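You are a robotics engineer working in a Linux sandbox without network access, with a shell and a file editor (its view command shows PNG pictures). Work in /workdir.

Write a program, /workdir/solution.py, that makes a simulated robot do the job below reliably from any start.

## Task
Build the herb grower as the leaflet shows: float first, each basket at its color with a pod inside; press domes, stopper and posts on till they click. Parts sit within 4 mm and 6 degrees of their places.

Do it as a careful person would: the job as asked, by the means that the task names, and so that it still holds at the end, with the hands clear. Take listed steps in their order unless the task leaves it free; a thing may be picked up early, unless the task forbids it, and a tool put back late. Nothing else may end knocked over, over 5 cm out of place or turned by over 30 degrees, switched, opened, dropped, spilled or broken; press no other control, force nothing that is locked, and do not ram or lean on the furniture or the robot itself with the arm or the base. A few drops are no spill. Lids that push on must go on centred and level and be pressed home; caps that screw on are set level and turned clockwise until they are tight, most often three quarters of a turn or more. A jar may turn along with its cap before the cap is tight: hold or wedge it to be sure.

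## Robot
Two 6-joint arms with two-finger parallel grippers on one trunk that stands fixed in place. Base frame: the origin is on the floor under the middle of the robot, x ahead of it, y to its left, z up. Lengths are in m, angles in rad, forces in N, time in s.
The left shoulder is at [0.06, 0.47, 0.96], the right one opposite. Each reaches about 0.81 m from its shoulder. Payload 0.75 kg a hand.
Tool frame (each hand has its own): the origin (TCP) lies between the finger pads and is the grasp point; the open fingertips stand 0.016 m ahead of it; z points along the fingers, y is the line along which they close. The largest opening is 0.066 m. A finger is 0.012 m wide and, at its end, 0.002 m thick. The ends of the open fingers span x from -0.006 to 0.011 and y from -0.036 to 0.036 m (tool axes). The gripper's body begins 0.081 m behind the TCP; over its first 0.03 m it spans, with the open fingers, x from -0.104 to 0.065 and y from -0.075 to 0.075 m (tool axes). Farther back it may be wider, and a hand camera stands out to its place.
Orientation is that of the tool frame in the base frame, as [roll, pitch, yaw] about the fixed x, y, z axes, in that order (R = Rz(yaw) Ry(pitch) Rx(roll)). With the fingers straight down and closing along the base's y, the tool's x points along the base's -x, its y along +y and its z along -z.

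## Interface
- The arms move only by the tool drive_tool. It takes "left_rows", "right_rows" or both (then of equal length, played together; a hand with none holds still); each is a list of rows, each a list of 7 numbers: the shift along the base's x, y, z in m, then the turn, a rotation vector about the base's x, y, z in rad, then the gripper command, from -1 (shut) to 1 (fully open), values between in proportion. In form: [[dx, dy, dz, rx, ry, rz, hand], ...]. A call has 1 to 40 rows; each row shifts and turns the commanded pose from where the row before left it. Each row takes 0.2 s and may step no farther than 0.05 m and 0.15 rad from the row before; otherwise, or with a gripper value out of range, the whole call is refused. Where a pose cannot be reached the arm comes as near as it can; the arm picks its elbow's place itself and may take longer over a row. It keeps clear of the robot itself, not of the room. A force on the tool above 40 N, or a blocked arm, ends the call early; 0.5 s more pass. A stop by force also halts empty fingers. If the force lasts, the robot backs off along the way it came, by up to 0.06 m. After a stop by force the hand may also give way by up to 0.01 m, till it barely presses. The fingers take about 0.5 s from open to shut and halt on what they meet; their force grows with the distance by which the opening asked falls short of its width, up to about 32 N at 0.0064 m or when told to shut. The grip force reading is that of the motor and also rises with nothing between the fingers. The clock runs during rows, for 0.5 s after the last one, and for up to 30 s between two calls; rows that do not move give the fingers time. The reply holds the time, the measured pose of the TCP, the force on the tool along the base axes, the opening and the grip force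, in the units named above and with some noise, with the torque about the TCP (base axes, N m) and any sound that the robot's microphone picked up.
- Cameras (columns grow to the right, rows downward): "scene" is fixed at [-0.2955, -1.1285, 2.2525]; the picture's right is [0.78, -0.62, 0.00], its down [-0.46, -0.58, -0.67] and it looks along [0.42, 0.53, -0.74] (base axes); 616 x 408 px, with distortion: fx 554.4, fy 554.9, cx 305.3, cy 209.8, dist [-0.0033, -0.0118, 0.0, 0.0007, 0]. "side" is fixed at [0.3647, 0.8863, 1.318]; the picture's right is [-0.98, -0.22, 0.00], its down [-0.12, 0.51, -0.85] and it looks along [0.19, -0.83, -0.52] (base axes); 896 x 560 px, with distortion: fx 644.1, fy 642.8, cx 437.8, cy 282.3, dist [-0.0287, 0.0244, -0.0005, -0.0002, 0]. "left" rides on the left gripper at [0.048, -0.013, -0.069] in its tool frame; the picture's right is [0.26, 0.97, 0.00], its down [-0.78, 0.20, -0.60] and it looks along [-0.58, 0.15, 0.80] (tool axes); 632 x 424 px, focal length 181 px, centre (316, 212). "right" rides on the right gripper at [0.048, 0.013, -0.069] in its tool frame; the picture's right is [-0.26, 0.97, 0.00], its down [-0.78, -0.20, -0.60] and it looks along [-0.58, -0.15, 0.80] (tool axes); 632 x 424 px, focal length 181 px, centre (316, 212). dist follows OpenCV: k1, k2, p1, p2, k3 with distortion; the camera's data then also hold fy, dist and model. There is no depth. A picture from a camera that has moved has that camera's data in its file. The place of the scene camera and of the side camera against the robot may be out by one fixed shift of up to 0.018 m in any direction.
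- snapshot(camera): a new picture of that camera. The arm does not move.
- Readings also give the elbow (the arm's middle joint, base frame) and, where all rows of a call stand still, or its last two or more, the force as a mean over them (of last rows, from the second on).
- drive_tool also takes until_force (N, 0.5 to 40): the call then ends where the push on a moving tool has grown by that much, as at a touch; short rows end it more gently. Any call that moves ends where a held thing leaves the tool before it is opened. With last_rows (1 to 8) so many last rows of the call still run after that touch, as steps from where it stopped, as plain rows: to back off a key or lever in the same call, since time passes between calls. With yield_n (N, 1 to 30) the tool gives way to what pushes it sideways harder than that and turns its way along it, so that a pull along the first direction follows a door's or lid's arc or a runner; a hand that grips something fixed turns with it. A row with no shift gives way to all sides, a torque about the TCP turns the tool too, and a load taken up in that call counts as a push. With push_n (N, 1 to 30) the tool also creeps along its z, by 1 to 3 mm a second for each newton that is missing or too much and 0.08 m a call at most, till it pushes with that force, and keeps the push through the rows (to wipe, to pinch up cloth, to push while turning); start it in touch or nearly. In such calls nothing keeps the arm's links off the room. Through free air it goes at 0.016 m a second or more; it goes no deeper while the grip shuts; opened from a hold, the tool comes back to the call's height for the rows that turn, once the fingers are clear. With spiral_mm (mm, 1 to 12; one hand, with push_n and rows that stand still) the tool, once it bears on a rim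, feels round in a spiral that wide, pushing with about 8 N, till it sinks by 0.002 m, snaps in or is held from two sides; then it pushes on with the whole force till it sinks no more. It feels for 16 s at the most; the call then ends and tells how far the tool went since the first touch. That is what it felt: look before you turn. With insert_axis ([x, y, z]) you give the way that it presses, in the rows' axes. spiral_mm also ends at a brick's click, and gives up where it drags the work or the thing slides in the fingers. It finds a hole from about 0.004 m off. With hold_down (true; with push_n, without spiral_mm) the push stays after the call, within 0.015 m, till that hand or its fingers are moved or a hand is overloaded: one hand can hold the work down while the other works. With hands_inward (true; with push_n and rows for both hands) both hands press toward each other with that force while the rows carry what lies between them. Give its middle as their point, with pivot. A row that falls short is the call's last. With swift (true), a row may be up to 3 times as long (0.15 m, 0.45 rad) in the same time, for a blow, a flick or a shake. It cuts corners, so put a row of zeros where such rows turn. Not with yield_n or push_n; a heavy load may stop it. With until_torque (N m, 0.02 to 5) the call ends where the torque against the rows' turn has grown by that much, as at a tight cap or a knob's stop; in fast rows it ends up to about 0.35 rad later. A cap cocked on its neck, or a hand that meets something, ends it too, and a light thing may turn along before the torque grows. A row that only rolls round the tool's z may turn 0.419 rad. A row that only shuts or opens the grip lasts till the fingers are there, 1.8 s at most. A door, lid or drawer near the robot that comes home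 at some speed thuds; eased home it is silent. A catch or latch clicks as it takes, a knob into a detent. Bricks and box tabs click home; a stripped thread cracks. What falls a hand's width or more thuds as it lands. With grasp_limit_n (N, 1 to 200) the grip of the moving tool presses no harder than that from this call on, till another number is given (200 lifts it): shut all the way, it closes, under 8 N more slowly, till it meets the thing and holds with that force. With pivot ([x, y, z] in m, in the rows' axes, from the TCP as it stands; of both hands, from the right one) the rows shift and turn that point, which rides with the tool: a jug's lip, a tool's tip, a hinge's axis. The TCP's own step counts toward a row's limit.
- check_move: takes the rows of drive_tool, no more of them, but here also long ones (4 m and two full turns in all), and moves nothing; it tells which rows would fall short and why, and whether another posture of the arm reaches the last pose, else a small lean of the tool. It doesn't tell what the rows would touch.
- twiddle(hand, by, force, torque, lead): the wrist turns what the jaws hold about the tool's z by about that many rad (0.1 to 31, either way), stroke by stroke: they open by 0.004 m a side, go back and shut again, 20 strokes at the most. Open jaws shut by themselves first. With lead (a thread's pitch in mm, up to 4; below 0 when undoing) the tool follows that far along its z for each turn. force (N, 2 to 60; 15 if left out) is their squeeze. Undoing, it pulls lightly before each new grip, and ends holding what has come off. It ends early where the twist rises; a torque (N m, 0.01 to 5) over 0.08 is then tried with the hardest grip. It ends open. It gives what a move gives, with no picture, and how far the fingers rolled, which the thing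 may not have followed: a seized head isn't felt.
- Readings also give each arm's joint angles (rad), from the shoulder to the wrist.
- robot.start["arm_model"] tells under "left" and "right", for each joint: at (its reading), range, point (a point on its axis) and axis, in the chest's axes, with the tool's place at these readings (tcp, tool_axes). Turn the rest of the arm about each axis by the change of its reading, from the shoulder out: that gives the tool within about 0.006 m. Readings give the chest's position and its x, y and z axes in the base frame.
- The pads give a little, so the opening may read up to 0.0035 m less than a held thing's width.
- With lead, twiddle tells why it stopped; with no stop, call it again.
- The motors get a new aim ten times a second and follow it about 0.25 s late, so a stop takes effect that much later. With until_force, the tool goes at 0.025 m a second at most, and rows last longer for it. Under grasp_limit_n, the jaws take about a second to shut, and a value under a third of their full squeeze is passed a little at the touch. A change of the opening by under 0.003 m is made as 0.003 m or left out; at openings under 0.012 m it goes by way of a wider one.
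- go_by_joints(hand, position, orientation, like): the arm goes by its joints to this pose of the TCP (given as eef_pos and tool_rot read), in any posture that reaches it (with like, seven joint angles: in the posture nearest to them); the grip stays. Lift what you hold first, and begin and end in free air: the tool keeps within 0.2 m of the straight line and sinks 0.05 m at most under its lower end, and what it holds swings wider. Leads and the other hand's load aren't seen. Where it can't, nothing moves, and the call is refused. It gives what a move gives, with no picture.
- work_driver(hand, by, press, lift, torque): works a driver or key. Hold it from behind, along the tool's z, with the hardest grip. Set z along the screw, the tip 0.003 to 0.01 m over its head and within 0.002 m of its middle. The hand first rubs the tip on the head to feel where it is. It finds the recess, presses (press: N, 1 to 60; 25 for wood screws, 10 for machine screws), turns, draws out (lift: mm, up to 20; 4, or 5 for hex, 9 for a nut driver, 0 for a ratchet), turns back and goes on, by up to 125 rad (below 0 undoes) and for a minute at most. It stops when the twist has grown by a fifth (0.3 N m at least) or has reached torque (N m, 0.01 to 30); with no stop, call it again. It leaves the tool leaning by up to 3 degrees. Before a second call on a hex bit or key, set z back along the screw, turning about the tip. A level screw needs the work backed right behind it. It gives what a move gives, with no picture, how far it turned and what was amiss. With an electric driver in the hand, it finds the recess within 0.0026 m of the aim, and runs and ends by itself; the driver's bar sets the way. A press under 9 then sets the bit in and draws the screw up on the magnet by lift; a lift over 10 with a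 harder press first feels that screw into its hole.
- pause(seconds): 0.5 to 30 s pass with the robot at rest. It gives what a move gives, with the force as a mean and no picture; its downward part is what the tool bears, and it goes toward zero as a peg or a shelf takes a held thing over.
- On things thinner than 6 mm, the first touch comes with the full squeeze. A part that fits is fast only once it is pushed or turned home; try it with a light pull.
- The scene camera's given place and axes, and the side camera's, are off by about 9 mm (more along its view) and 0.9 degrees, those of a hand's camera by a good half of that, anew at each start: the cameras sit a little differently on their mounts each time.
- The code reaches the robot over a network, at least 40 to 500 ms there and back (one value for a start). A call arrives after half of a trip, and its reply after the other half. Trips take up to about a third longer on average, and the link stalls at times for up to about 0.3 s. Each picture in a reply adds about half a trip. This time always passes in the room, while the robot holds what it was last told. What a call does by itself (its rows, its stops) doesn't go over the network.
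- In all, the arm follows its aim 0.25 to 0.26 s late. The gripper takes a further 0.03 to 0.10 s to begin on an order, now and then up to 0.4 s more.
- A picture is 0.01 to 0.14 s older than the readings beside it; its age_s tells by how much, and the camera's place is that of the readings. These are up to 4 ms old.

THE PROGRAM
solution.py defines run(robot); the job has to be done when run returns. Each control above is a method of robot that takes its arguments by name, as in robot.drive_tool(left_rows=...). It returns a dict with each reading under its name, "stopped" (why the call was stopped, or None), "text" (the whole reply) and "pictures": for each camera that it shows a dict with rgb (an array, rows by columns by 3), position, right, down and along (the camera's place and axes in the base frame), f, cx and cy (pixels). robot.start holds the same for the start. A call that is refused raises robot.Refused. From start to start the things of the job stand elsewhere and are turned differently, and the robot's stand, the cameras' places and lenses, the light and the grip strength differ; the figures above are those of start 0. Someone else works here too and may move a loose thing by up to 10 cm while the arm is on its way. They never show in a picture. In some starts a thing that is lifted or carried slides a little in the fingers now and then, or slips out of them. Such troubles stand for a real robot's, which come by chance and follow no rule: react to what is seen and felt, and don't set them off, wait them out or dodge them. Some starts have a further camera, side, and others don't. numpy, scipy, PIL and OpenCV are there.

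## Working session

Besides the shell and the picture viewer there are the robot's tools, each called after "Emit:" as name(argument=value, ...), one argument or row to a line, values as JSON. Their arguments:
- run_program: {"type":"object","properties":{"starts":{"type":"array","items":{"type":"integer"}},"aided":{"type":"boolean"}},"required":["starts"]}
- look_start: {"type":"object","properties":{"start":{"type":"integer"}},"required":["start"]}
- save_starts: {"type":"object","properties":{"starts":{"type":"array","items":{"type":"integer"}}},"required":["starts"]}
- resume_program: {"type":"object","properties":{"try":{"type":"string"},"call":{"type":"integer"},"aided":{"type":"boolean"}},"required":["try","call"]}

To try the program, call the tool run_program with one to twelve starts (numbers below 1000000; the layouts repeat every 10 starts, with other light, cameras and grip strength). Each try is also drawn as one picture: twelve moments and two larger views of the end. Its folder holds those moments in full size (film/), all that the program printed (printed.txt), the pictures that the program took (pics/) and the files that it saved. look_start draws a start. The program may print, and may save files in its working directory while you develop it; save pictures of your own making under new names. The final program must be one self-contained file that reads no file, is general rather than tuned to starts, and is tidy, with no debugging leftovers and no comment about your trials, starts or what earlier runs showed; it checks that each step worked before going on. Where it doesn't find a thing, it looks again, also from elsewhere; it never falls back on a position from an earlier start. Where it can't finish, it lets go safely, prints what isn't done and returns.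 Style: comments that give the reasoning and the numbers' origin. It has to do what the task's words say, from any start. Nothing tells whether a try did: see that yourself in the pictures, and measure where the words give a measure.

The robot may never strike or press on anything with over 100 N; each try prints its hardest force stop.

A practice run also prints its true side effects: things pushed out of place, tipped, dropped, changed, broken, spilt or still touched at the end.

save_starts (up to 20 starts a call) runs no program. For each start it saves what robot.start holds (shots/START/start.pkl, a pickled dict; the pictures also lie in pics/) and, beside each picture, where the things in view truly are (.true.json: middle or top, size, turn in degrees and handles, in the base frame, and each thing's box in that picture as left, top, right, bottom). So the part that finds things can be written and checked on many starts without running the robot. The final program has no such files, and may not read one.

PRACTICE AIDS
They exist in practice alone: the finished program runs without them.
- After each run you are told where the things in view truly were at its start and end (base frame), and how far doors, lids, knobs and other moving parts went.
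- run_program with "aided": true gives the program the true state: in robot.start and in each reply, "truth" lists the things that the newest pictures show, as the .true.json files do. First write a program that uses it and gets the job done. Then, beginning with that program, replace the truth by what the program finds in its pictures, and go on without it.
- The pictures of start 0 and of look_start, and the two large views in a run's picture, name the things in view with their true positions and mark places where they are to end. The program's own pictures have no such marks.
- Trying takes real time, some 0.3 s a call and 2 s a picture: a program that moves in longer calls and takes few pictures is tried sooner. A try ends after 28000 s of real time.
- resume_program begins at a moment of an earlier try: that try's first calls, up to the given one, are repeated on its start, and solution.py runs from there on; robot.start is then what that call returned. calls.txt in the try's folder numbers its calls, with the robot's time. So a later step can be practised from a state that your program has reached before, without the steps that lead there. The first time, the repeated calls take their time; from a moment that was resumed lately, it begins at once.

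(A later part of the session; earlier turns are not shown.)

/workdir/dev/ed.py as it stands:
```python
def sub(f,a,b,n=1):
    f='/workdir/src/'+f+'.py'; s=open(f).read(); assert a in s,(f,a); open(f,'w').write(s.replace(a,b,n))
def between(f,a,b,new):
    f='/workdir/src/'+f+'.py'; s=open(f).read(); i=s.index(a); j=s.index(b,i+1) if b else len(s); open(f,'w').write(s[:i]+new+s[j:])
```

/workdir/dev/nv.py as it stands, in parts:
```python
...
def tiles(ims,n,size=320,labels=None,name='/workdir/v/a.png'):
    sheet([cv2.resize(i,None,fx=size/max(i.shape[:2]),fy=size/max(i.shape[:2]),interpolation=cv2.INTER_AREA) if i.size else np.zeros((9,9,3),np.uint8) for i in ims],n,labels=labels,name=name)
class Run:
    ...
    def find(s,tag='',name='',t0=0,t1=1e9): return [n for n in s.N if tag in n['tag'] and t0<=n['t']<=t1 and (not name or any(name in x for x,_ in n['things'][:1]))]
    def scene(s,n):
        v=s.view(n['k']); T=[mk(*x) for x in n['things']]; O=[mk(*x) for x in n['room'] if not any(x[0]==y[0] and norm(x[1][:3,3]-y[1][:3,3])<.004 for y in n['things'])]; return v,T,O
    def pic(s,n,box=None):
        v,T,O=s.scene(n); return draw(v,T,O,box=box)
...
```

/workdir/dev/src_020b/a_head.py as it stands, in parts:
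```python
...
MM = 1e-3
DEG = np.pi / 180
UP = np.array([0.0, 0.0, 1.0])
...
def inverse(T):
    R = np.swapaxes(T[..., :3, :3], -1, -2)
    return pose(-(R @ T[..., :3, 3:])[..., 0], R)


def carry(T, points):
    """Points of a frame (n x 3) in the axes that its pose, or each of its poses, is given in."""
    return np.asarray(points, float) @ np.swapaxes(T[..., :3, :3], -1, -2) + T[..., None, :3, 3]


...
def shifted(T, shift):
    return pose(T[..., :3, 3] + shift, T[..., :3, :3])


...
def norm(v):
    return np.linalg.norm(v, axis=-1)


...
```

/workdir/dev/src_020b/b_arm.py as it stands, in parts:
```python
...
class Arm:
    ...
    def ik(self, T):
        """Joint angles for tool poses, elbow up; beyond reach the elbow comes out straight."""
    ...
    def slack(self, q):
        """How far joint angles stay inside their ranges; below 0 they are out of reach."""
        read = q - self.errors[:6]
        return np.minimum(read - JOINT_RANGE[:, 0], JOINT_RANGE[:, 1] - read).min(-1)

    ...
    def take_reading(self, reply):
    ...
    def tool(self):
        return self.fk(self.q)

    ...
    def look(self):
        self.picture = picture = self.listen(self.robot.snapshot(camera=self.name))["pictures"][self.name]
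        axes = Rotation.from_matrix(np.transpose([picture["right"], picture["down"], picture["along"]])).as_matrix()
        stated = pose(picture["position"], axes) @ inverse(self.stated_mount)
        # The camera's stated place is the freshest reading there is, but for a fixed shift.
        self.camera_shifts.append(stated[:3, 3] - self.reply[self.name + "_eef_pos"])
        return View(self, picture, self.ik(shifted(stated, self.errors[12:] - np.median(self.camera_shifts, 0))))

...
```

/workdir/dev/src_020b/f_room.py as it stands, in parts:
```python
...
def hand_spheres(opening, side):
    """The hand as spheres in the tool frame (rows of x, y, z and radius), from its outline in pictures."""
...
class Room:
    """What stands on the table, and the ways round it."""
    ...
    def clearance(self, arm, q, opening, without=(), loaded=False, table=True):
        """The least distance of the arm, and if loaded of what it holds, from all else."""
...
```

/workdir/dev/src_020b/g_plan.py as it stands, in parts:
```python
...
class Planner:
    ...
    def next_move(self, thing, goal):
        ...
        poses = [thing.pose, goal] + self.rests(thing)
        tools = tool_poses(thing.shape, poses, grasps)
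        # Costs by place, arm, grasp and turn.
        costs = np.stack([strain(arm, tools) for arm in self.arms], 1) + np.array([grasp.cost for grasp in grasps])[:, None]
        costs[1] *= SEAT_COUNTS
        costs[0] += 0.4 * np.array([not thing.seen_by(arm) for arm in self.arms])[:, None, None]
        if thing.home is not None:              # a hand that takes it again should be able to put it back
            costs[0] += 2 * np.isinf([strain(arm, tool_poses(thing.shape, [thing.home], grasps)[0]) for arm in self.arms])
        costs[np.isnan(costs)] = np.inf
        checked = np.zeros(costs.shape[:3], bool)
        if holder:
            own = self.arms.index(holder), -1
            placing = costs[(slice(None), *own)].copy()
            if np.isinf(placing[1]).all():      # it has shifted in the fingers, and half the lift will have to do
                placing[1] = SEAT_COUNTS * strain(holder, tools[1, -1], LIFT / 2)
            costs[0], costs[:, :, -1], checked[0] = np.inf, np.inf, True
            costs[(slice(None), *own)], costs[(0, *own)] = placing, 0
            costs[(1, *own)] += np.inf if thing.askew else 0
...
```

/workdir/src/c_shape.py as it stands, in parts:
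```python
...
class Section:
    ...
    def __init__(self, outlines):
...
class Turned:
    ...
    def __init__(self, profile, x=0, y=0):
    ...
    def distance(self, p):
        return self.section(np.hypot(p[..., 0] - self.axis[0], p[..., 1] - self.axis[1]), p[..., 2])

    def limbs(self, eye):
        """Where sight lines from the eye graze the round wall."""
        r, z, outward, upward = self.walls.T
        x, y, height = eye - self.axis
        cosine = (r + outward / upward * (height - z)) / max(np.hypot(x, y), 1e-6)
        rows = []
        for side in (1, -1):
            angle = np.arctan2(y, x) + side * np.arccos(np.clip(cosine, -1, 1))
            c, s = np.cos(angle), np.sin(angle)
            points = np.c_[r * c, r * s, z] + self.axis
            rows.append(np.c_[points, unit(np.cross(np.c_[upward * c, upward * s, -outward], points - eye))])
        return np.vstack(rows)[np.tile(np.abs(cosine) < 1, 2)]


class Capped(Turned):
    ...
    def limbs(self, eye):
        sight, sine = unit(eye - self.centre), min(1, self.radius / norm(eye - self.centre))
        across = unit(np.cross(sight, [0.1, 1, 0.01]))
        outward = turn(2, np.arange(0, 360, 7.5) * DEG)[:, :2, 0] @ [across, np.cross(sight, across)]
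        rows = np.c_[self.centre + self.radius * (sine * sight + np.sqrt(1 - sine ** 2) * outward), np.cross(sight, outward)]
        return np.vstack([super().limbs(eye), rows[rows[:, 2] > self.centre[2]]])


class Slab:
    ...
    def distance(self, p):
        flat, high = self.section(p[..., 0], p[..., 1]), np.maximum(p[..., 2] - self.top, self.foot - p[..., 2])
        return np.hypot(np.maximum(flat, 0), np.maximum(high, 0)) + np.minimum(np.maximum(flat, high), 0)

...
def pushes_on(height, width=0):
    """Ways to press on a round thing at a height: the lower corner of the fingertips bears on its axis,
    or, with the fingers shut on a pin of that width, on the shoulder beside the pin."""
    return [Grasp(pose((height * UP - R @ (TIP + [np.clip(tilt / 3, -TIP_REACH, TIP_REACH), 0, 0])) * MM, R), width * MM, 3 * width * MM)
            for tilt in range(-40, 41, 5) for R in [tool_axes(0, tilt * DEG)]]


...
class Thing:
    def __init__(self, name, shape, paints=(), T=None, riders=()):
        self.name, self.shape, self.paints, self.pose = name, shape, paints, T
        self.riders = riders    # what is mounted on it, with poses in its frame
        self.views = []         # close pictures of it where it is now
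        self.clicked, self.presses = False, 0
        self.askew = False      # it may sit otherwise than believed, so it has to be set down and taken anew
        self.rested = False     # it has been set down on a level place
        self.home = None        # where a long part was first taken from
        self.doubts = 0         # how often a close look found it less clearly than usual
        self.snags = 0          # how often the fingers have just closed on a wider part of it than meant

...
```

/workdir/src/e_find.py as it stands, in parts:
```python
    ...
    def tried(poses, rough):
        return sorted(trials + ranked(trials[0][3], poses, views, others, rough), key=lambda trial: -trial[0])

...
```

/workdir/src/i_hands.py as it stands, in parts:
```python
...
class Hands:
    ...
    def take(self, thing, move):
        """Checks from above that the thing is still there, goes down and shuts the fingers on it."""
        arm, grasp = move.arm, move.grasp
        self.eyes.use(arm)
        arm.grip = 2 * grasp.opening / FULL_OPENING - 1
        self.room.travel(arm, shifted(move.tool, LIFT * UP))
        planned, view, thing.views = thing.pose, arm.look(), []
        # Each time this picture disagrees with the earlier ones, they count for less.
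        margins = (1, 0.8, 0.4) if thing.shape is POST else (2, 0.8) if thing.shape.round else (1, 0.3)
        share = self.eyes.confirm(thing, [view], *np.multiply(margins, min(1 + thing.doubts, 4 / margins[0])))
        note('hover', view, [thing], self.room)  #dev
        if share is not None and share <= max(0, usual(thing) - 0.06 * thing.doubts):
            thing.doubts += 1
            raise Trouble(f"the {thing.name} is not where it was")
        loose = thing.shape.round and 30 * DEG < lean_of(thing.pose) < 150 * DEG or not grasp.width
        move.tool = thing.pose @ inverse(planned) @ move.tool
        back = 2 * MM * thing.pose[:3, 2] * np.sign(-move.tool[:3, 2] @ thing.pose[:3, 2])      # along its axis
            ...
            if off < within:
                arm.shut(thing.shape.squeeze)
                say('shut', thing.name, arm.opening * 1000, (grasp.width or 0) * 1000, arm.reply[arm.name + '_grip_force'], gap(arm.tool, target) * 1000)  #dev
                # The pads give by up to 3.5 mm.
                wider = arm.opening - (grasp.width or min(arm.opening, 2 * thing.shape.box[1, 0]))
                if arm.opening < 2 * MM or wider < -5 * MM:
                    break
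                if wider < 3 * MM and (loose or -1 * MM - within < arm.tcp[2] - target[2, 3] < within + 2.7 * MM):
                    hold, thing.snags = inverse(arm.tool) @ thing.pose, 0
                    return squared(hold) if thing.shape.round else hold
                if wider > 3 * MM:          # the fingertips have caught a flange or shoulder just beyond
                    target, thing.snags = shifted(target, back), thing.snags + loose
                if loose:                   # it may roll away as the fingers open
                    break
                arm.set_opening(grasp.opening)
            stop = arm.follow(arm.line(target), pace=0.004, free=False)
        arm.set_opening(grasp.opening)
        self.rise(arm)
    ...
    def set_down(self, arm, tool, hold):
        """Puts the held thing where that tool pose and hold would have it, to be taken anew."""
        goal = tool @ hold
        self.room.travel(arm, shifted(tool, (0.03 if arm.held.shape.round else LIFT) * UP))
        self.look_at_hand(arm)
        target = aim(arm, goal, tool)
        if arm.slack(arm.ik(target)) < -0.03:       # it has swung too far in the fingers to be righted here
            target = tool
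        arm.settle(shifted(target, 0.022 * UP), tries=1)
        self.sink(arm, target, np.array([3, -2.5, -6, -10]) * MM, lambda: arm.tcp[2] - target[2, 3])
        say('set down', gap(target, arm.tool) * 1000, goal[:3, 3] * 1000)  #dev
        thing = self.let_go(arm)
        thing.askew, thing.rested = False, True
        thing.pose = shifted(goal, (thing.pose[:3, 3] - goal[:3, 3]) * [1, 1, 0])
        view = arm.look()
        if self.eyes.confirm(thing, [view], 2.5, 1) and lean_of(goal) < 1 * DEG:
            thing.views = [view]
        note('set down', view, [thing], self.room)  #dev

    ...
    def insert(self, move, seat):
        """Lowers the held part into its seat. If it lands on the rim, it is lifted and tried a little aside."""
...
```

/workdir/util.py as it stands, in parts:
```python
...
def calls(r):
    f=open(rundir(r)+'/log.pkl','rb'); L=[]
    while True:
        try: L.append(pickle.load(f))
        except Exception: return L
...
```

```bash
cd /workdir && cat > /tmp/a.py <<'EOF'
import sys; sys.path.insert(0,'/workdir'); import util, numpy as np
np.set_printoptions(precision=3,suppress=True,linewidth=200)
L=util.calls('/workdir/runs/021_start389')
for nm,kw,rep in L:
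    t=rep.get('time_s',0)
    if 1205<t<1270:
        P=[(np.round(np.array(x['centre'])*1000).astype(int).tolist(),x['tilt']) for x in rep.get('truth',[]) if 'pod' in x['name'] and abs(x['centre'][1])<0.06 and x['centre'][2]<0.79]
        print(round(t),nm,list(kw)[:1],np.array(rep['left_eef_pos']),np.array(rep['right_eef_pos']),rep['left_grip_width'],P)
L=util.calls('/workdir/runs/021_start386')
for k,(nm,kw,rep) in enumerate(L):
    t=rep.get('time_s',0)
    if 1744<t<1756:
        print(k,round(t,1),nm,np.array(rep['left_eef_pos']),rep['left_tool_rot'],rep['left_wrist_force'],rep['left_ft_torque'],rep['left_joint angles'])
EOF
python /tmp/a.py; awk '$1>=1190 && $1<=1230' runs/021_start389/out.txt | cut -c1-150; cat dev/nv.py
```

```text
1205 drive_tool ['right_rows'] [0.275 0.547 1.08 ] [ 0.409 -0.043  0.788] 0.0356 [([408, -37, 764], 1)]
1206 drive_tool ['right_rows'] [0.275 0.547 1.08 ] [ 0.409 -0.043  0.789] 0.0356 [([408, -36, 764], 1)]
1208 drive_tool ['right_rows'] [0.275 0.547 1.08 ] [ 0.409 -0.043  0.789] 0.0356 [([408, -37, 763], 0)]
1210 drive_tool ['right_rows'] [0.275 0.547 1.08 ] [ 0.408 -0.043  0.843] 0.0356 [([408, -37, 763], 0)]
1215 drive_tool ['right_rows'] [0.275 0.547 1.08 ] [ 0.282 -0.557  1.079] 0.0356 [([408, -37, 763], 0)]
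1221 drive_tool ['left_rows'] [ 0.437 -0.01   0.889] [ 0.281 -0.557  1.079] 0.0356 [([408, -37, 763], 0)]
1229 drive_tool ['left_rows'] [ 0.356 -0.026  0.852] [ 0.281 -0.557  1.079] 0.0356 [([408, -37, 763], 0)]
1234 drive_tool ['left_rows'] [ 0.411 -0.025  0.841] [ 0.28  -0.557  1.079] 0.0356 [([504, -27, 751], 85)]
1238 drive_tool ['left_rows'] [ 0.381 -0.022  0.876] [ 0.28  -0.557  1.079] 0.0356 [([504, -27, 751], 85)]
1244 drive_tool ['left_rows'] [ 0.437 -0.011  0.891] [ 0.28  -0.557  1.079] 0.0356 [([504, -27, 751], 85)]
1258 drive_tool ['left_rows'] [0.397 0.016 0.87 ] [ 0.279 -0.557  1.079] 0.0356 [([504, -27, 751], 85)]
1266 drive_tool ['left_rows'] [0.378 0.013 0.846] [ 0.279 -0.557  1.079] 0.0356 [([504, -27, 751], 85)]
797 1746.2 drive_tool [0.376 0.54  0.795] [-3.065, -0.838, -1.105] [-5.7, -3.3, 5.6] [-0.31, -0.01, -0.23] [-0.693, 0.457, 0.0, 2.272, 1.129, 0.96, 0.436]
799 1749.7 drive_tool [0.374 0.539 0.783] [-3.039, -1.035, -1.138] [-4.1, -3.9, 5.1] [0.32, 0.18, -0.04] [-0.766, 0.614, 0.0, 2.225, 1.203, 1.126, 0.265]
800 1751.4 drive_tool [0.378 0.541 0.78 ] [-3.067, -1.045, -1.094] [-0.4, -0.7, 4.2] [0.92, 0.5, 0.39] [-0.768, 0.634, 0.0, 2.213, 1.216, 1.129, 0.278]
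801 1752.8 drive_tool [0.377 0.541 0.78 ] [-3.067, -1.045, -1.094] [-0.2, -0.2, 4.5] [0.67, 0.44, 0.36] [-0.768, 0.632, 0.0, 2.213, 1.216, 1.131, 0.278]
802 1754.5 drive_tool [0.377 0.541 0.78 ] [-3.064, -1.044, -1.101] [-0.7, -1.3, 4.5] [0.61, 0.35, 0.33] [-0.768, 0.632, 0.0, 2.213, 1.213, 1.131, 0.276]
1191 shut pod 23.4 24.5 5.7 [ 1.1  0.3  1.8  5.6 -3.9 -1.4]
1193 in hand pod 0 0.89 0.73 first 0.89 0.73 [-0.  -0.3 -0.4] [-0.5  0.4  0.4] w 23.4
1193   [143] held
1193 picked pod askew False False -1.1 0.89
1193 place pod right False 2.55
1200 in hand pod 0 0.83 0.69 first 0.83 0.69 [ 0.1 -0.2 -0.1] [-0.3  0.1  0.2] w 23.4
1200   [144] held
1203 lower 3.0 3.79 [ 0.3 -0.5  3.8  2.9  0.3  1. ] [2.1, 2.1, 4.8]
1204 lower -2.5 -1.29 [ 0.4 -0.2 -1.3 -0.5  3.2 -1.1] [-6.9, -6.7, 4.8]
1205 lower -6.0 -1.68 [ 1.3  1.6 -1.7  6.  -7.7 -1.4] [2.4, 1.3, 6.1]
1205 set down [ 1.3  1.6 -1.7  6.  -7.7 -1.4] [410.  -40.  739.4]
1210 confirm pod 0.81 0.51 [-0.5 -0.5 -0.1] [ 0. -0.  0.]
1210   [145] set down
1210 pick pod left 1.58
1229 locate pod 0.89 0.59 lean 0.18 [410.8 -38.6 764.9] [-0.4 -0.1  2. ]
1229   [147] inspect
1229   [147] inspect
1229 confirm stopper 0.92 0.86 [-0.1  0.1  0.1] [ 0.   0.  -0.4]
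1229 pick pod left 1.18
# note viewer / replay: N=Run('008_start39'); N.view(k) = View of picture k; N.show([note numbers])
import sys,os,pickle,time
sys.path.insert(0,'/workdir/dev'); sys.path.insert(0,'/workdir')
import util; from util import sheet
from core import load,FakeRobot
exec(load('a_head','b_arm','c_shape','c_parts','c_view','d_calib','e_fit','e_find','f_room','g_plan','h_eyes','i_hands'))
np.set_printoptions(precision=1,suppress=True,linewidth=200)
def say(*a): print(*[round(float(x),2) if isinstance(x,(float,np.floating)) else x for x in a])
def note(*a): pass
SHP={'trough':TROUGH,'deck':DECK,'lamp bar':LAMP,'float':FLOAT,'stopper':STOPPER,'pod':POD,'dome':DOME,'post':POST,'small tray':SMALL_TRAY,'large tray':LARGE_TRAY,'leaflet':LEAFLET}
PT={'trough':['white'],'deck':['bamboo'],'lamp bar':['white'],'float':['cork','orange'],'stopper':['blue'],'pod':['peat'],'dome':['clear'],'post':[],'small tray':['grey','clear'],'large tray':['grey','clear','bamboo'],'leaflet':['white']}
TN={'stoneware trough':'trough','level float':'float','planting deck':'deck','peat pod':'pod','humidity dome':'dome'}
def mk(n,T): return Thing(n,SHP.get(n,BASKET),PT.get(n,[n.split()[0]]),T)
def draw(v,things,others=(),k=3,box=None):
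    im=cv2.resize(v.rgb,None,fx=k,fy=k,interpolation=cv2.INTER_CUBIC); im=(255*(im/255.)**.8).astype(np.uint8)
    cs,_=cv2.findContours(cv2.resize(v.clear,None,fx=k,fy=k,interpolation=0),cv2.RETR_LIST,1); cv2.drawContours(im,cs,-1,(255,0,255),1)
    for t in things:
        p,n=v.edges(t,[*things,*others])
        if len(p)==0: continue
        uv=v.project(p)[0]; off,sure,sc=v.steps_near(p,n,1)
        for a,o,s in zip(uv,off,sure): cv2.circle(im,tuple(np.int32((a+.5)*k*8-4)),10,(0,255,0) if abs(o)<1 and s>.5 else (255,255,0) if s>.5 else (0,200,255),-1,cv2.LINE_AA,3)
    if box is not None:
        t=things[0] if box is True or isinstance(box,(int,float)) else box; m=8 if box is True or not isinstance(box,(int,float)) else box
        uv=v.project(carry(t.pose,t.shape.skin))[0]; lo=np.clip(uv.min(0)-m,0,[600,400]).astype(int)*k; hi=np.clip(uv.max(0)+m,20,[632,424]).astype(int)*k; im=im[lo[1]:hi[1],lo[0]:hi[0]]
    return im
def tiles(ims,n,size=320,labels=None,name='/workdir/v/a.png'):
    sheet([cv2.resize(i,None,fx=size/max(i.shape[:2]),fy=size/max(i.shape[:2]),interpolation=cv2.INTER_AREA) if i.size else np.zeros((9,9,3),np.uint8) for i in ims],n,labels=labels,name=name)
class Run:
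    def __init__(s,d):
        s.d=d if '/' in d else '/workdir/runs/'+d; s.L=util.calls(s.d); s.P=util.pics(s.d,load=False); s.R=FakeRobot(s.L[0][2]); s.arms={h:Arm(s.R,h) for h in('left','right')}; s.N=[]; s.V={}
        if os.path.exists(s.d+'/notes.pkl'):
            f=open(s.d+'/notes.pkl','rb')
            while True:
                try: s.N.append(pickle.load(f))
                except Exception: break
        for h,a in s.arms.items(): a.camera_shifts=[]
        for n in s.N:
            c=[k for k in range(max(0,n['pic']-25),min(n['pic']+1,len(s.P)))]
            n['k']=min(c,key=lambda k:np.abs(np.delete(s.P[k]['read'][s.P[k]['cam']+'_joint angles'],2)-n['read']).max()-1e-4*k); a=s.arms[s.P[n['k']]['cam']]; a.errors=n['errors']; a.paints=n['paints'] if 'paints' in n else np.float32(np.array(list(PAINTS.values()))+np.r_[n['white'],0,0,0])
    def view(s,k):
        if k not in s.V:
            p=dict(s.P[k]); p['rgb']=cv2.imread(p['file'])[...,::-1].copy(); a=s.arms[p['cam']]; a.take_reading(p['read']); s.R.snapshot=lambda camera:{'pictures':{camera:p},'text':''}
            s.V[k]=v=a.look(); v.k=k; v.t=p['read']['time_s']
        return s.V[k]
    def find(s,tag='',name='',t0=0,t1=1e9): return [n for n in s.N if tag in n['tag'] and t0<=n['t']<=t1 and (not name or any(name in x for x,_ in n['things'][:1]))]
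    def scene(s,n):
        v=s.view(n['k']); T=[mk(*x) for x in n['things']]; O=[mk(*x) for x in n['room'] if not any(x[0]==y[0] and norm(x[1][:3,3]-y[1][:3,3])<.004 for y in n['things'])]; return v,T,O
    def pic(s,n,box=None):
        v,T,O=s.scene(n); return draw(v,T,O,box=box)
    def truth(s,k,name):
        return [t for t in s.P[k]['truth'] or [] if name.split()[0] in t['name']]
def show(items,n=4,size=380,box=None):
    tiles([r.pic(x,box) for r,x in items],n,size,[f"{r.d[-2:]} t{x['t']:.0f} k{x['k']} {x['tag']}" for r,x in items])
def tname(n): return {'trough':'stoneware trough','float':'level float','deck':'planting deck','pod':'peat pod','dome':'humidity dome'}.get(n,n.replace(' basket',' seed basket'))
def nearest_truth(L,t):
    c=[x for x in L or [] if x['name']==tname(t.name)]
    return min(c,key=lambda x:norm(t.middle-x['centre'])) if c else None
def tcentre(t): return t.middle-(.003+.001)*t.pose[:3,2]*(t.shape is DECK)-.001*t.pose[:3,2]*(t.shape in(TROUGH,LAMP))*0
def gauge(r,arm):
    """rigid map from my frame to the true one, from all close looks of this arm"""
    A=[];B=[]
    for n in r.N:
        if n['tag'] in('inspect','hover','set down','stock') and (r.P[n['k']]['cam']==arm or n['tag']=='stock'):
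            for x in (n['things'] if n['tag']!='stock' else n['room']):
                t=mk(*x); tr=nearest_truth(r.P[n['k']]['truth'] if n['tag']!='stock' else r.L[0][2]['truth'],t)
                if tr and tr['tilt']<3 and norm(t.middle-tr['centre'])<.02 and (n['tag']!='stock' or (t.middle[1]>-.05)==(arm=='left')): A.append(tcentre(t)); B.append(tr['centre'])
    A,B=np.array(A),np.array(B); m=A.mean(0); J=np.concatenate([np.tile(np.eye(3),(len(A),1,1)),np.cross(np.eye(3)[None],(A-m)[:,None]).transpose(0,2,1)],2).reshape(-1,6)
    x=np.linalg.solve(J.T@J+np.diag([0,0,0,.05,.05,.003]),J.T@(B-A).ravel()); return nudged(pose(m),x)@pose(-m),np.std((B-A).ravel()-J@x)
def recal(r):
    import pickle; E=pickle.load(open('/workdir/dev/cal.pkl','rb'))[r.d.split('/')[-1]]
    for a,e in zip(r.arms.values(),E): a.errors=e
    r.V={}
```

```bash
cd /workdir && cat > /tmp/a.py <<'EOF'
import sys; sys.path.insert(0,'/workdir'); import util, numpy as np
np.set_printoptions(precision=1,suppress=True,linewidth=200)
L=util.calls('/workdir/runs/021_start381')
for k,(nm,kw,rep) in enumerate(L):
    t=rep.get('time_s',0)
    if 1313<t<1342 or 1394<t<1406:
        if nm=='drive_tool':
            R=np.array(kw['right_rows'])
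            print(k,round(t,1),len(R),'cmd',R[:,:3].sum(0)*1000,R[:,3:6].sum(0)*1000,'at',np.array(rep['right_eef_pos'])*1000,np.round(np.delete(rep['right_joint angles'],2)*1000).astype(int))
EOF
python /tmp/a.py
```

```text
589 1315.7 7 cmd [ -3.4  -0.9 -42.8] [-4.9 16.5 -0.5] at [ 718.4 -283.6  815.7] [ 295 1087  672  -82  880  204]
590 1316.8 2 cmd [2.5 1.5 6. ] [ 4.5 -9.2  4.6] at [ 721.  -282.8  819.3] [ 295 1093  654  -82  885  199]
591 1318.5 5 cmd [ -2.3  -0.6 -24.8] [ 0.8 10.7 -5.2] at [ 719.2 -282.7  795.2] [ 295 1126  663  -80  852  202]
592 1319.9 4 cmd [ 3.2 -1.3 10.6] [  0.4 -16.2   1. ] at [ 718.9 -282.7  795.6] [ 295 1126  661  -80  857  202]
593 1321.0 2 cmd [ 3.6  1.2 16.1] [  8.1 -24.6  -0.5] at [ 721.1 -281.9  800.5] [ 295 1126  649  -79  860  201]
594 1322.5 4 cmd [ -1.9  -0.4 -10.7] [-6.  18.9  0.6] at [ 721.5 -282.   803. ] [ 295 1124  642  -79  867  201]
595 1323.7 3 cmd [-1.9 -0.7 -4.2] [ 0.4  5.  -3.2] at [ 721.1 -282.   799.7] [ 295 1124  656  -79  852  201]
596 1325.2 4 cmd [2.  0.6 3.4] [ 0.6 -7.8  3.8] at [ 723.7 -281.2  806.7] [ 295 1126  632  -79  869  201]
597 1326.7 4 cmd [0.3 0.  8.4] [ 4.4 -8.5 -3.8] at [ 721.7 -281.6  801.7] [ 295 1124  651  -77  857  201]
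598 1328.2 4 cmd [ 0.3  0.4 -6.4] [-2.5  9.   3.1] at [ 722.2 -281.3  803.2] [ 295 1124  646  -77  860  201]
599 1329.5 3 cmd [-0.2 -0.7  6.4] [ 0.5 -9.6 -2.7] at [ 722.4 -282.1  802.9] [ 295 1122  649  -82  857  201]
600 1330.9 4 cmd [ 0.8  0.2 -5.2] [-4.   4.3  3.5] at [ 724.1 -282.   807.2] [ 295 1124  635  -84  866  202]
601 1332.4 4 cmd [-1.   0.5  5.1] [ 8.2 -3.1 -4.2] at [ 721.2 -282.4  800.6] [ 295 1122  656  -84  855  204]
602 1333.8 4 cmd [-0.1 -0.7 -7.5] [-9.9  7.6  2.2] at [ 722.9 -282.2  805.6] [ 295 1122  641  -84  864  204]
603 1335.1 3 cmd [-2.1  0.1 -4.3] [1.9 8.1 2.9] at [ 722.  -282.4  802.4] [ 295 1122  653  -84  853  201]
604 1336.6 4 cmd [ 2.9 -0.1  6.2] [ -2.  -13.2  -0.1] at [ 723.5 -281.8  807.3] [ 295 1122  635  -82  866  199]
605 1338.0 4 cmd [ -5.3  -0.6 -17.9] [ 0.1 30.  -5. ] at [ 721.4 -280.6  801.8] [ 295 1126  644  -70  864  195]
606 1339.5 4 cmd [ 4.7  2.4 17.3] [  8.3 -20.9   6.9] at [ 723.4 -280.   808.5] [ 295 1127  618  -68  883  194]
607 1341.0 4 cmd [1.8 0.5 6.8] [ 3.  -5.5 -0.7] at [ 726.7 -279.2  817.2] [ 295 1129  592  -68  897  194]
636 1394.7 33 cmd [ 51.4 -22.1 -16.6] [-1598.    754.6  3176.5] at [ 718.8 -281.4  853.5] [  309  1054   613  -126   974 -2847]
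638 1397.0 7 cmd [ -2.8  -1.9 -39.9] [-5.6 14.3 -6.6] at [ 717.3 -283.8  818.1] [  307  1084   670  -136   892 -2827]
639 1398.1 2 cmd [ 2.7  5.5 23.2] [ 11.6 -31.4  10.5] at [ 717.  -282.6  817.7] [  307  1086   670  -129   892 -2836]
640 1399.8 5 cmd [ -3.7  -1.9 -44.6] [-11.5  30.5  -4.9] at [ 716.6 -283.5  794.6] [  307  1117   684  -138   850 -2824]
641 1401.2 4 cmd [ 4.  -1.1 12.5] [  5.  -14.7  -2. ] at [ 717.9 -283.1  798.1] [  307  1119   670  -138   860 -2826]
642 1402.3 2 cmd [ 1.   1.1 10.8] [  7.4 -17.   -1.1] at [ 716.8 -283.2  796.8] [  307  1114   684  -138   850 -2824]
643 1403.9 4 cmd [-0.9 -0.9 -8.6] [-6.5 14.2  1.1] at [ 716.5 -283.6  797.7] [  307  1112   684  -138   853 -2824]
```

```bash
cd /workdir && cat > /tmp/a.py <<'EOF'
import sys,glob; sys.path.insert(0,'/workdir'); import util, numpy as np
np.set_printoptions(precision=1,suppress=True,linewidth=200)
rows=[]
for d in sorted(glob.glob('/workdir/runs/021_start*')+glob.glob('/workdir/runs/020_start*')):
    L=util.calls(d); prev=L[0][2]
    for k,(nm,kw,rep) in enumerate(L):
        if nm=='drive_tool':
            h='left' if 'left_rows' in kw else 'right'; R=np.array(kw[h+'_rows'])
            if len(R)==4 and np.abs(R[1:,:6]).max()<1e-6:
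                q0,q1=(np.delete(r[h+'_joint angles'],2) for r in (prev,rep))
                rows.append([q0[2],np.ptp(R[:,6])>0,*(q1-q0)*1000,(rep[h+'_eef_pos'][2]-prev[h+'_eef_pos'][2])*1000,k,hash(d)%1000])
            prev=rep
A=np.array(rows)
for lo,hi in((0,.65),(.65,.8),(.8,1),(1,1.4),(1.4,3)):
    for g in(0,1):
        m=(A[:,0]>=lo)&(A[:,0]<hi)&(A[:,1]==g)
        print(lo,hi,'grip' if g else 'plain',m.sum(),'P(|dq|>4)%',(np.abs(A[m,2:8])>4.5).mean(0)*100,'elbow mean',A[m,4].mean().round(1),'sd',A[m,4].std().round(1),'dz',A[m,8].mean().round(1),A[m,8].std().round(1))
# persistence
m=(np.abs(A[:-1,4])>4.5)&(A[1:,-1]==A[:-1,-1])&(A[1:,-2]-A[:-1,-2]<=2)
print(m.sum(),'next same sign',np.mean(A[1:,4][m]*np.sign(A[:-1,4][m])), np.mean(np.abs(A[:-1,4][m])))
EOF
python /tmp/a.py
```

```text
0 0.65 plain 99 P(|dq|>4)% [ 0.   4.  51.5  8.1 53.5 11.1] elbow mean -5.4 sd 9.9 dz 1.3 2.5
0 0.65 grip 34 P(|dq|>4)% [ 0.   2.9 52.9 11.8 38.2  8.8] elbow mean -3.0 sd 10.0 dz 1.4 2.8
0.65 0.8 plain 278 P(|dq|>4)% [ 0.   0.7 41.   8.3 41.4  9.7] elbow mean -2.6 sd 6.9 dz 0.8 1.9
0.65 0.8 grip 133 P(|dq|>4)% [ 0.   1.5 28.6  8.3 35.3 10.5] elbow mean -1.2 sd 6.6 dz 0.8 1.6
0.8 1 plain 616 P(|dq|>4)% [ 0.   1.5 24.5  3.7 30.7  3.7] elbow mean -0.7 sd 5.1 dz 0.3 1.2
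0.8 1 grip 407 P(|dq|>4)% [ 0.   0.  19.2  5.7 29.2  4.9] elbow mean -0.3 sd 4.1 dz 0.3 1.0
1 1.4 plain 950 P(|dq|>4)% [ 0.   0.2 11.7  2.1 20.1  3.7] elbow mean -0.7 sd 3.2 dz 0.2 0.8
1 1.4 grip 685 P(|dq|>4)% [ 0.3  0.   8.3  4.8 17.5  5.3] elbow mean -0.5 sd 2.7 dz 0.3 0.6
1.4 3 plain 325 P(|dq|>4)% [ 0.3  0.   2.8 12.9  7.4 18.2] elbow mean -0.1 sd 1.6 dz 0.0 0.4
1.4 3 grip 254 P(|dq|>4)% [ 0.   0.   1.2 14.2  5.1 17.7] elbow mean -0.1 sd 1.3 dz 0.1 0.3
449 next same sign 4.037861915367484 9.44320712694878
```

```bash
cd /workdir && cp -r src dev/src_021 && cat > /tmp/e.py <<'EOF'
import sys
sys.path.insert(0,'dev')
from ed import *
sub('c_shape', """        self.snags = 0 """, """        self.tried = []         # the tool's axes in the tries to take it that have just failed
        self.snags = 0 """)
sub('i_hands', """        planned, view, thing.views = thing.pose, arm.look(), []
""", """        planned, view, thing.views = thing.pose, arm.look(), []
        thing.tried.append(move.tool[:3, :3])
""")
sub('i_hands', """                    hold, thing.snags = inverse(arm.tool) @ thing.pose, 0
""", """                    hold, thing.tried, thing.snags = inverse(arm.tool) @ thing.pose, [], 0
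""")
sub('g_plan', """        costs[np.isnan(costs)] = np.inf
""", """        for R in thing.tried:                   # what has just failed may fail for the same reason again
            costs[0] += 0.3 * ((tools[0, ..., :3, :3] * R).sum((-1, -2)) > 1 + 2 * np.cos(8 * DEG))
        costs[np.isnan(costs)] = np.inf
""")
sub('i_hands', """        if arm.slack(arm.ik(target)) < -0.03:       # it has swung too far in the fingers to be righted here
            target = tool
""", """        planned, righted = self.room.clearance(arm, arm.ik(np.array([tool, target])), arm.opening)
        if arm.slack(arm.ik(target)) < -0.03 or righted < min(planned, 0) - 3 * MM:
            target = tool                   # it has swung too far in the fingers to be righted here
""")
EOF
python /tmp/e.py && cat > /tmp/a.py <<'EOF'
import sys; sys.path.insert(0,'/workdir/dev')
from nv import *
import glob
# how often would the new set-down check fire? compare the clearance at each logged set-down pose
r=Run('021_start386'); n=r.find('held','stopper',1744,1748)[0]; v,T,O=r.scene(n)
room=Room(); room.things=O; room.table=n['table']; a=r.arms['left']
for k in (797,799,800):
    a.take_reading(r.L[k][2]); 
    for dz in (0,-.0188): print(k,dz,room.clearance(a,a.ik(shifted(a.tool,dz*UP)),a.opening)*1000,[(t.name,round(float((t.distance(carry(shifted(a.tool,dz*UP),hand_spheres(a.opening,1)[:,:3]),.05)-hand_spheres(a.opening,1)[:,3]).min())*1000,1)) for t in O if norm(t.middle-a.tcp)<.25])
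tiles([r.pic(x) for x in r.find('','',1744,1770)[:3]],3,600)
EOF
cd dev && python /tmp/a.py
```

```text
797 0 27.968636405669116 [('lamp bar', 28.0), ('large tray', 28.4), ('post', 91.7), ('post', 151.2)]
797 -0.0188 13.330969814302284 [('lamp bar', 18.8), ('large tray', 17.0), ('post', 91.7), ('post', 151.2)]
799 0 -8.90577025324888 [('lamp bar', 22.9), ('large tray', 22.7), ('post', 91.2), ('post', 155.1)]
799 -0.0188 -27.70577025324903 [('lamp bar', 18.0), ('large tray', 13.0), ('post', 91.2), ('post', 155.1)]
800 0 -13.232621009184522 [('lamp bar', 22.3), ('large tray', 21.1), ('post', 92.8), ('post', 152.4)]
800 -0.0188 -32.032621009184446 [('lamp bar', 19.0), ('large tray', 9.1), ('post', 92.8), ('post', 152.4)]
```

```bash
cd /workdir && grep -v '#dev' src/[a-j]_*.py -n | awk -F: '{l=$0; sub(/^[^:]*:[^:]*:/,"",l); if (length(l)>120) print length(l) " " $1 ":" $2 ":" l}' | sed 's/src\///; s/\.py//'
```

```text
125 c_parts:37:FLOAT = Shape(Turned([(0, 0), (11.5, 0), (13.5, 2), (13.5, 20.5), (3.7, 22.5), (3.7, 84), (0, 84)]), rests=[(0, 6), (90, 2)],
123 c_parts:40:                rests=[(0, 4), (90, 2), (180, 4)], grasps=round_grasps(PLUG + 2, 29.4, (14, 29.4)), pushes=pushes_on(21.5))
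135 c_shape:94:        super().__init__([(0, 0), (radius, 0)] + [(radius * np.cos(a), waist + radius * np.sin(a)) for a in np.arange(0, 90, 10) * DEG]
125 c_shape:102:        rows = np.c_[self.centre + self.radius * (sine * sight + np.sqrt(1 - sine ** 2) * outward), np.cross(sight, outward)]
137 c_shape:156:    return [Grasp(pose((height * UP - R @ (TIP + [np.clip(tilt / 3, -TIP_REACH, TIP_REACH), 0, 0])) * MM, R), width * MM, 3 * width * MM)
129 c_shape:164:    def __init__(self, *solids, marks=(), hidden=(), clear=False, weight=0.1, rests=((0, 0),), grasps=(), pushes=(), squeeze=32):
129 c_view:9:    [(-20, 4, -42), (-16, 11, -91), (39, 3, -66), (19, -1, -36), (24, 12, -43), (22.5, 34, -40), (36, 12, -68), (-14, 47, -72)])]
132 c_view:68:            costs = [cv2.transform(np.square(hue - p[:3]), 0.5 / np.square([p[3:]])) + np.log(p[3:]).sum() for p in self.arm.paints]
135 c_view:112:        keep[keep] = self.unhidden(points[keep], [other for other in others if other is not thing] + [thing] * (not thing.shape.clear))
126 c_view:131:        return offsets[best] + 0.25 * (after - before) / np.maximum(2 * here - before - after, 1e-6) * (sure > 0), sure, scale
140 d_calib:9:BLADE = MM * np.vstack([np.linspace((-1.66, -0.12, 13.08), (-15, 3.52, -25), 8), np.linspace((0.46, -0.29, 15.11), (3.29, -0.26, 15.16), 3),
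136 d_calib:151:                S[:, 15 * arms.index(view.arm) + np.arange(15)] = -gap(thing.pose, cameras @ inverse(view.camera) @ thing.pose).T / 0.01
123 e_find:27:            colours += list(view.at(view.rgb, pixels[(view.at(view.clear, pixels) > 0) & (depth > 0.03) & (depth < 0.45)]))
123 e_find:99:    """A map filtered with a turned stencil. Paint that reaches the map's border goes on beyond it, as the floor's does."""
130 e_find:154:    views = [view for view in views if view.at(view.clear, view.project(points)[0]).mean() > (0.3 if thing.shape.round else 0.12)]
124 e_find:210:    trials = tried([best.pose @ pose([side * far * MM, 0, 0]) for far in (0, 12, 25, 38, 51) for side in (1, -1)][1:], True)
122 e_find:254:    foot, top = sum(view.at(view.tone, view.project(pins)[0]).reshape(2, -1).mean(1) for view in showing(post, views)[:5])
133 e_find:260:    x, y, yaw = (a.ravel() for a in np.meshgrid(np.arange(0.6, 1, 0.012), np.arange(-0.3, 0.45, 0.024), np.arange(-42, 43, 6) * DEG))
128 e_fit:34:        A, found, sought = map(sum, zip((np.zeros((6, 7)), 0, 5), *(pull(view, thing, others, reach, shake) for view in views)))
124 f_room:66:            options = arm.ik(shifted(T, max(0, height - T[2, 3]) * UP + home * (inward + np.arange(0, 0.2, 0.01))[:, None]))
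132 f_room:99:        heading, tilt, far = (a.ravel() for a in np.meshgrid(HEADINGS, np.arange(-15, 50, 15) * DEG, distance * np.array([1, 1.3])))
131 g_plan:17:    return np.where(slack > 0, (tilt / (40 * DEG)) ** 2 + 4 * np.maximum(0.15 - slack, 0) + 0.7 * np.maximum(1 - elbow, 0), np.inf)
124 g_plan:84:        costs = np.stack([strain(arm, tools) for arm in self.arms], 1) + np.array([grasp.cost for grasp in grasps])[:, None]
122 g_plan:88:            costs[0] += 2 * np.isinf([strain(arm, tool_poses(thing.shape, [thing.home], grasps)[0]) for arm in self.arms])
127 g_plan:137:            x = np.vstack([x[best], np.repeat(x[best], 25, 0) + self.chance.normal(size=(1500, 8)) * (high - low) * narrowing])
136 g_plan:209:        costs = np.array([strain(arm, tools).sum(0) for arm in self.arms]) + 30 * np.abs(astray) / np.hypot(norm(step[:3]), k * step[5])
122 h_eyes:7:SURVEY = {"left": [(.50, .45, 0, 10), (.53, .47, -60, 5), (.57, .48, -110, 15), (.48, .37, -160, -15), (.56, .37, 65, 15),
124 h_eyes:8:                   (.51, .40, -20, 30), (.52, .29, -80, 25), (.45, .18, -35, 25), (.44, .13, 35, 10), (.50, .25, -130, 10)],
125 h_eyes:9:          "right": [(.49, -.31, 0, 10), (.55, -.33, 75, 15), (.52, -.25, 130, 5), (.45, -.30, 170, -20), (.55, -.35, 20, 35),
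128 h_eyes:10:                    (.51, -.28, -50, 10), (.49, -.19, 40, 25), (.42, -.12, -15, 15), (.47, -.13, 105, 15), (.42, -.08, 55, 40)]}
123 h_eyes:66:        for score, edges, paint, trial in second_thoughts(alike[0], ranked(alike[0], poses, views, others), views, others):
145 h_eyes:91:        rivals = [other for other in room.things if other.paints == thing.paints == ["white"] and (thing.pose is None or other.shape is LEAFLET)]
121 h_eyes:122:        stands = [seat for seat in self.room.stands if (low < seat.pose[:2, 3]).all() and (seat.pose[:2, 3] < high).all()
128 h_eyes:126:        standing = [nudged(seat.pose, np.array([0, 0, 3 * MM * (seat.clicks and not post.clicked), x, y, 0])) for seat in stands
140 h_eyes:164:            self.put(thing, pose([*thing.pose[:2, 3], self.room.table + RIM * MM * (thing.shape is DECK)], turn(2, heading_of(thing.pose))))
123 h_eyes:181:                if other is not thing and other.shape.round and other.shape is not POST and other not in work + [arm.held]:
133 h_eyes:236:        swings = [k * step for k in sorted(range(-6, 7), key=abs) if abs(k) * step < (40 * DEG if thing.shape is not DOME else step)]
122 h_eyes:247:            S[:3, 3:6], S[:3, 6] = np.cross(S[3:, 3:6].T, trial.pose[:3, 3] - pads).T, down * (2.5 if results else 1) * MM
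124 h_eyes:273:            trial = arm.held.at(shifted(pose(PADS, turn(1, swing * DEG)) @ pose(-PADS) @ arm.first_hold, slide * MM * down))
132 h_eyes:275:            S = block_diag(np.c_[across * np.cross(down, [0, 1, 0]), [0, 0.5, 0], along * down] * MM, np.diag([1, swivel, 1]) * DEG)
138 h_eyes:280:            results.append((score - slipped * (0.1 + 0.02 * min(abs(swung), 6) + 0.03 * np.clip(abs(slid) - 2, 0, 6)), edges, trial.pose))
136 i_hands:36:        level = lean_of(thing.pose) < 8 * DEG if shape.round else np.abs(thing.pose[2, :2]) @ np.ptp(shape.box, axis=0)[:2] < self.slack
121 i_hands:143:        share = self.eyes.post_in_hand(arm, [*earlier, view]) if arm.held.shape is POST else self.eyes.in_hand(arm, view)
126 i_hands:240:            (0.02, 0.02), (0.04, 0.02), (0.07, 0.03), (0.1, 0.06)) for heading in HEADINGS[::2]] + [(seat.depth + 0.02) * UP])
121 i_hands:257:        rays = carry(T @ arm.hold, [10 * MM * turn(2, a)[:, 0] + h * UP for a in HEADINGS[::3] for h in (0, 0.03)]) - eye
129 i_hands:307:            arm.follow(arm.line(shifted(arm.tool, (self.eyes.anchor.middle - thing.middle) * [1, 1, 0])), pace=0.004, free=False)
121 i_hands:318:        """Whether the held post is wedged in its seat. Lifting by 12 mm pulls with 8 N, too little to tip the trough."""
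121 i_hands:336:        # A deck that rides on its 6 mm lip hardly shows it; higher up it has met the float's stem, which only gives way.
122 i_hands:337:        for low, high, radius in {DECK: [(-9, 7.5, 4), (2, 7.5, 4)], LAMP: [(seat.slack / MM, 25, 5)] * 4}.get(shape, []):
122 i_hands:348:        # A cap that has missed lets the hand skid aside. A post leans with the hand, but beside its ear it meets nothing.
126 i_hands:359:        q = arm.ik(nudged(shifted(target, (arm.tcp[2] - target[2, 3] - 2 * MM) * UP), np.c_[radius * way, wag[:, None] * UP]))
127 i_hands:392:            self.bear(arm, place(inverse(target) @ thing.pose, thing.shape.height * UP), FIRM if high < 3.5 * MM else FIRM[:2])
135 j_job:22:        self.trays = [Thing("small tray", SMALL_TRAY, ["grey", "clear"]), Thing("large tray", LARGE_TRAY, ["grey", "clear", "bamboo"])]
129 j_job:25:        self.ears = [Seat("post", [self.trough], (x, 0, EAR_TOP - POST_PIN), POST_PIN, 10, clicks=True) for x in (-EAR_X, EAR_X)]
129 j_job:35:        kinds = [[thing] for thing in (self.leaflet, self.trough, self.deck, self.lamp, *self.baskets, self.float, self.stopper)]
121 j_job:48:            raise Trouble("these are nowhere to be seen: " + ", ".join(thing.name for alike in kinds for thing in alike))
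131 j_job:79:                [(Seat(f"pod in the {basket.name}", [basket], (0, 0, 3), 29, 7, slides=26), self.pods) for basket in self.baskets],
122 j_job:101:            goal = self.planner.better_place(self.trough, [(thing, pose(np.array(point) * MM)) for thing, point in loads])
127 j_job:190:            pressed = bool(thing.views) and seat.holds(thing) and self.hands.drive_in(thing, seat, self.planner.pushing(thing))
125 j_job:242:                seat, thing = min(((seat, thing) for seat, parts in stage for thing in parts if thing not in self.room.work),
141 j_job:243:                                  key=lambda pair: (lean_of(pair[1].pose) > 0.5) + norm(self.nearest_arm(pair[1]).shoulder - pair[1].middle))
```

```bash
cd /workdir && cp -r src dev/src_021b && cat > /tmp/e.py <<'EOF'
import sys
sys.path.insert(0,'dev')
from ed import *
sub('c_parts', """(3.7, 84), (0, 84)]), rests=[(0, 6), (90, 2)],
              grasps=""", """(3.7, 84), (0, 84)]),
              rests=[(0, 6), (90, 2)], grasps=""")
sub('c_parts', """(14, 29.4)), pushes=pushes_on(21.5))""", """(14, 29.4)),
                pushes=pushes_on(21.5))""")
between('c_shape', "        super().__init__([(0, 0), (radius, 0)]", "    def limbs(self, eye):\n        sight", """        arc = [(radius * np.cos(a), waist + radius * np.sin(a)) for a in np.arange(0, 90, 10) * DEG]
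        super().__init__([(0, 0), (radius, 0), *arc, (0, waist + radius)])
        self.centre, self.radius = waist * MM * UP, radius * MM
        self.walls = self.walls[self.walls[:, 1] < waist * MM]

""")
EOF
cat dev/ed.py; python /tmp/e.py; sed -n 88,108p src/c_shape.py
```

```text
def sub(f,a,b,n=1):
    f='/workdir/src/'+f+'.py'; s=open(f).read(); assert a in s,(f,a); open(f,'w').write(s.replace(a,b,n))
def between(f,a,b,new):
    f='/workdir/src/'+f+'.py'; s=open(f).read(); i=s.index(a); j=s.index(b,i+1) if b else len(s); open(f,'w').write(s[:i]+new+s[j:])

class Capped(Turned):
    """Half a ball on a cylinder. Seen from above, its outline runs along the profile's circles
    instead of across them, so it gets evenly spaced points of its own."""

    def __init__(self, radius, waist):
        arc = [(radius * np.cos(a), waist + radius * np.sin(a)) for a in np.arange(0, 90, 10) * DEG]
        super().__init__([(0, 0), (radius, 0), *arc, (0, waist + radius)])
        self.centre, self.radius = waist * MM * UP, radius * MM
        self.walls = self.walls[self.walls[:, 1] < waist * MM]

    def limbs(self, eye):
        sight, sine = unit(eye - self.centre), min(1, self.radius / norm(eye - self.centre))
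        across = unit(np.cross(sight, [0.1, 1, 0.01]))
        outward = turn(2, np.arange(0, 360, 7.5) * DEG)[:, :2, 0] @ [across, np.cross(sight, across)]
        rows = np.c_[self.centre + self.radius * (sine * sight + np.sqrt(1 - sine ** 2) * outward), np.cross(sight, outward)]
        return np.vstack([super().limbs(eye), rows[rows[:, 2] > self.centre[2]]])


class Slab:
    """An outline with holes, raised between two heights."""
```

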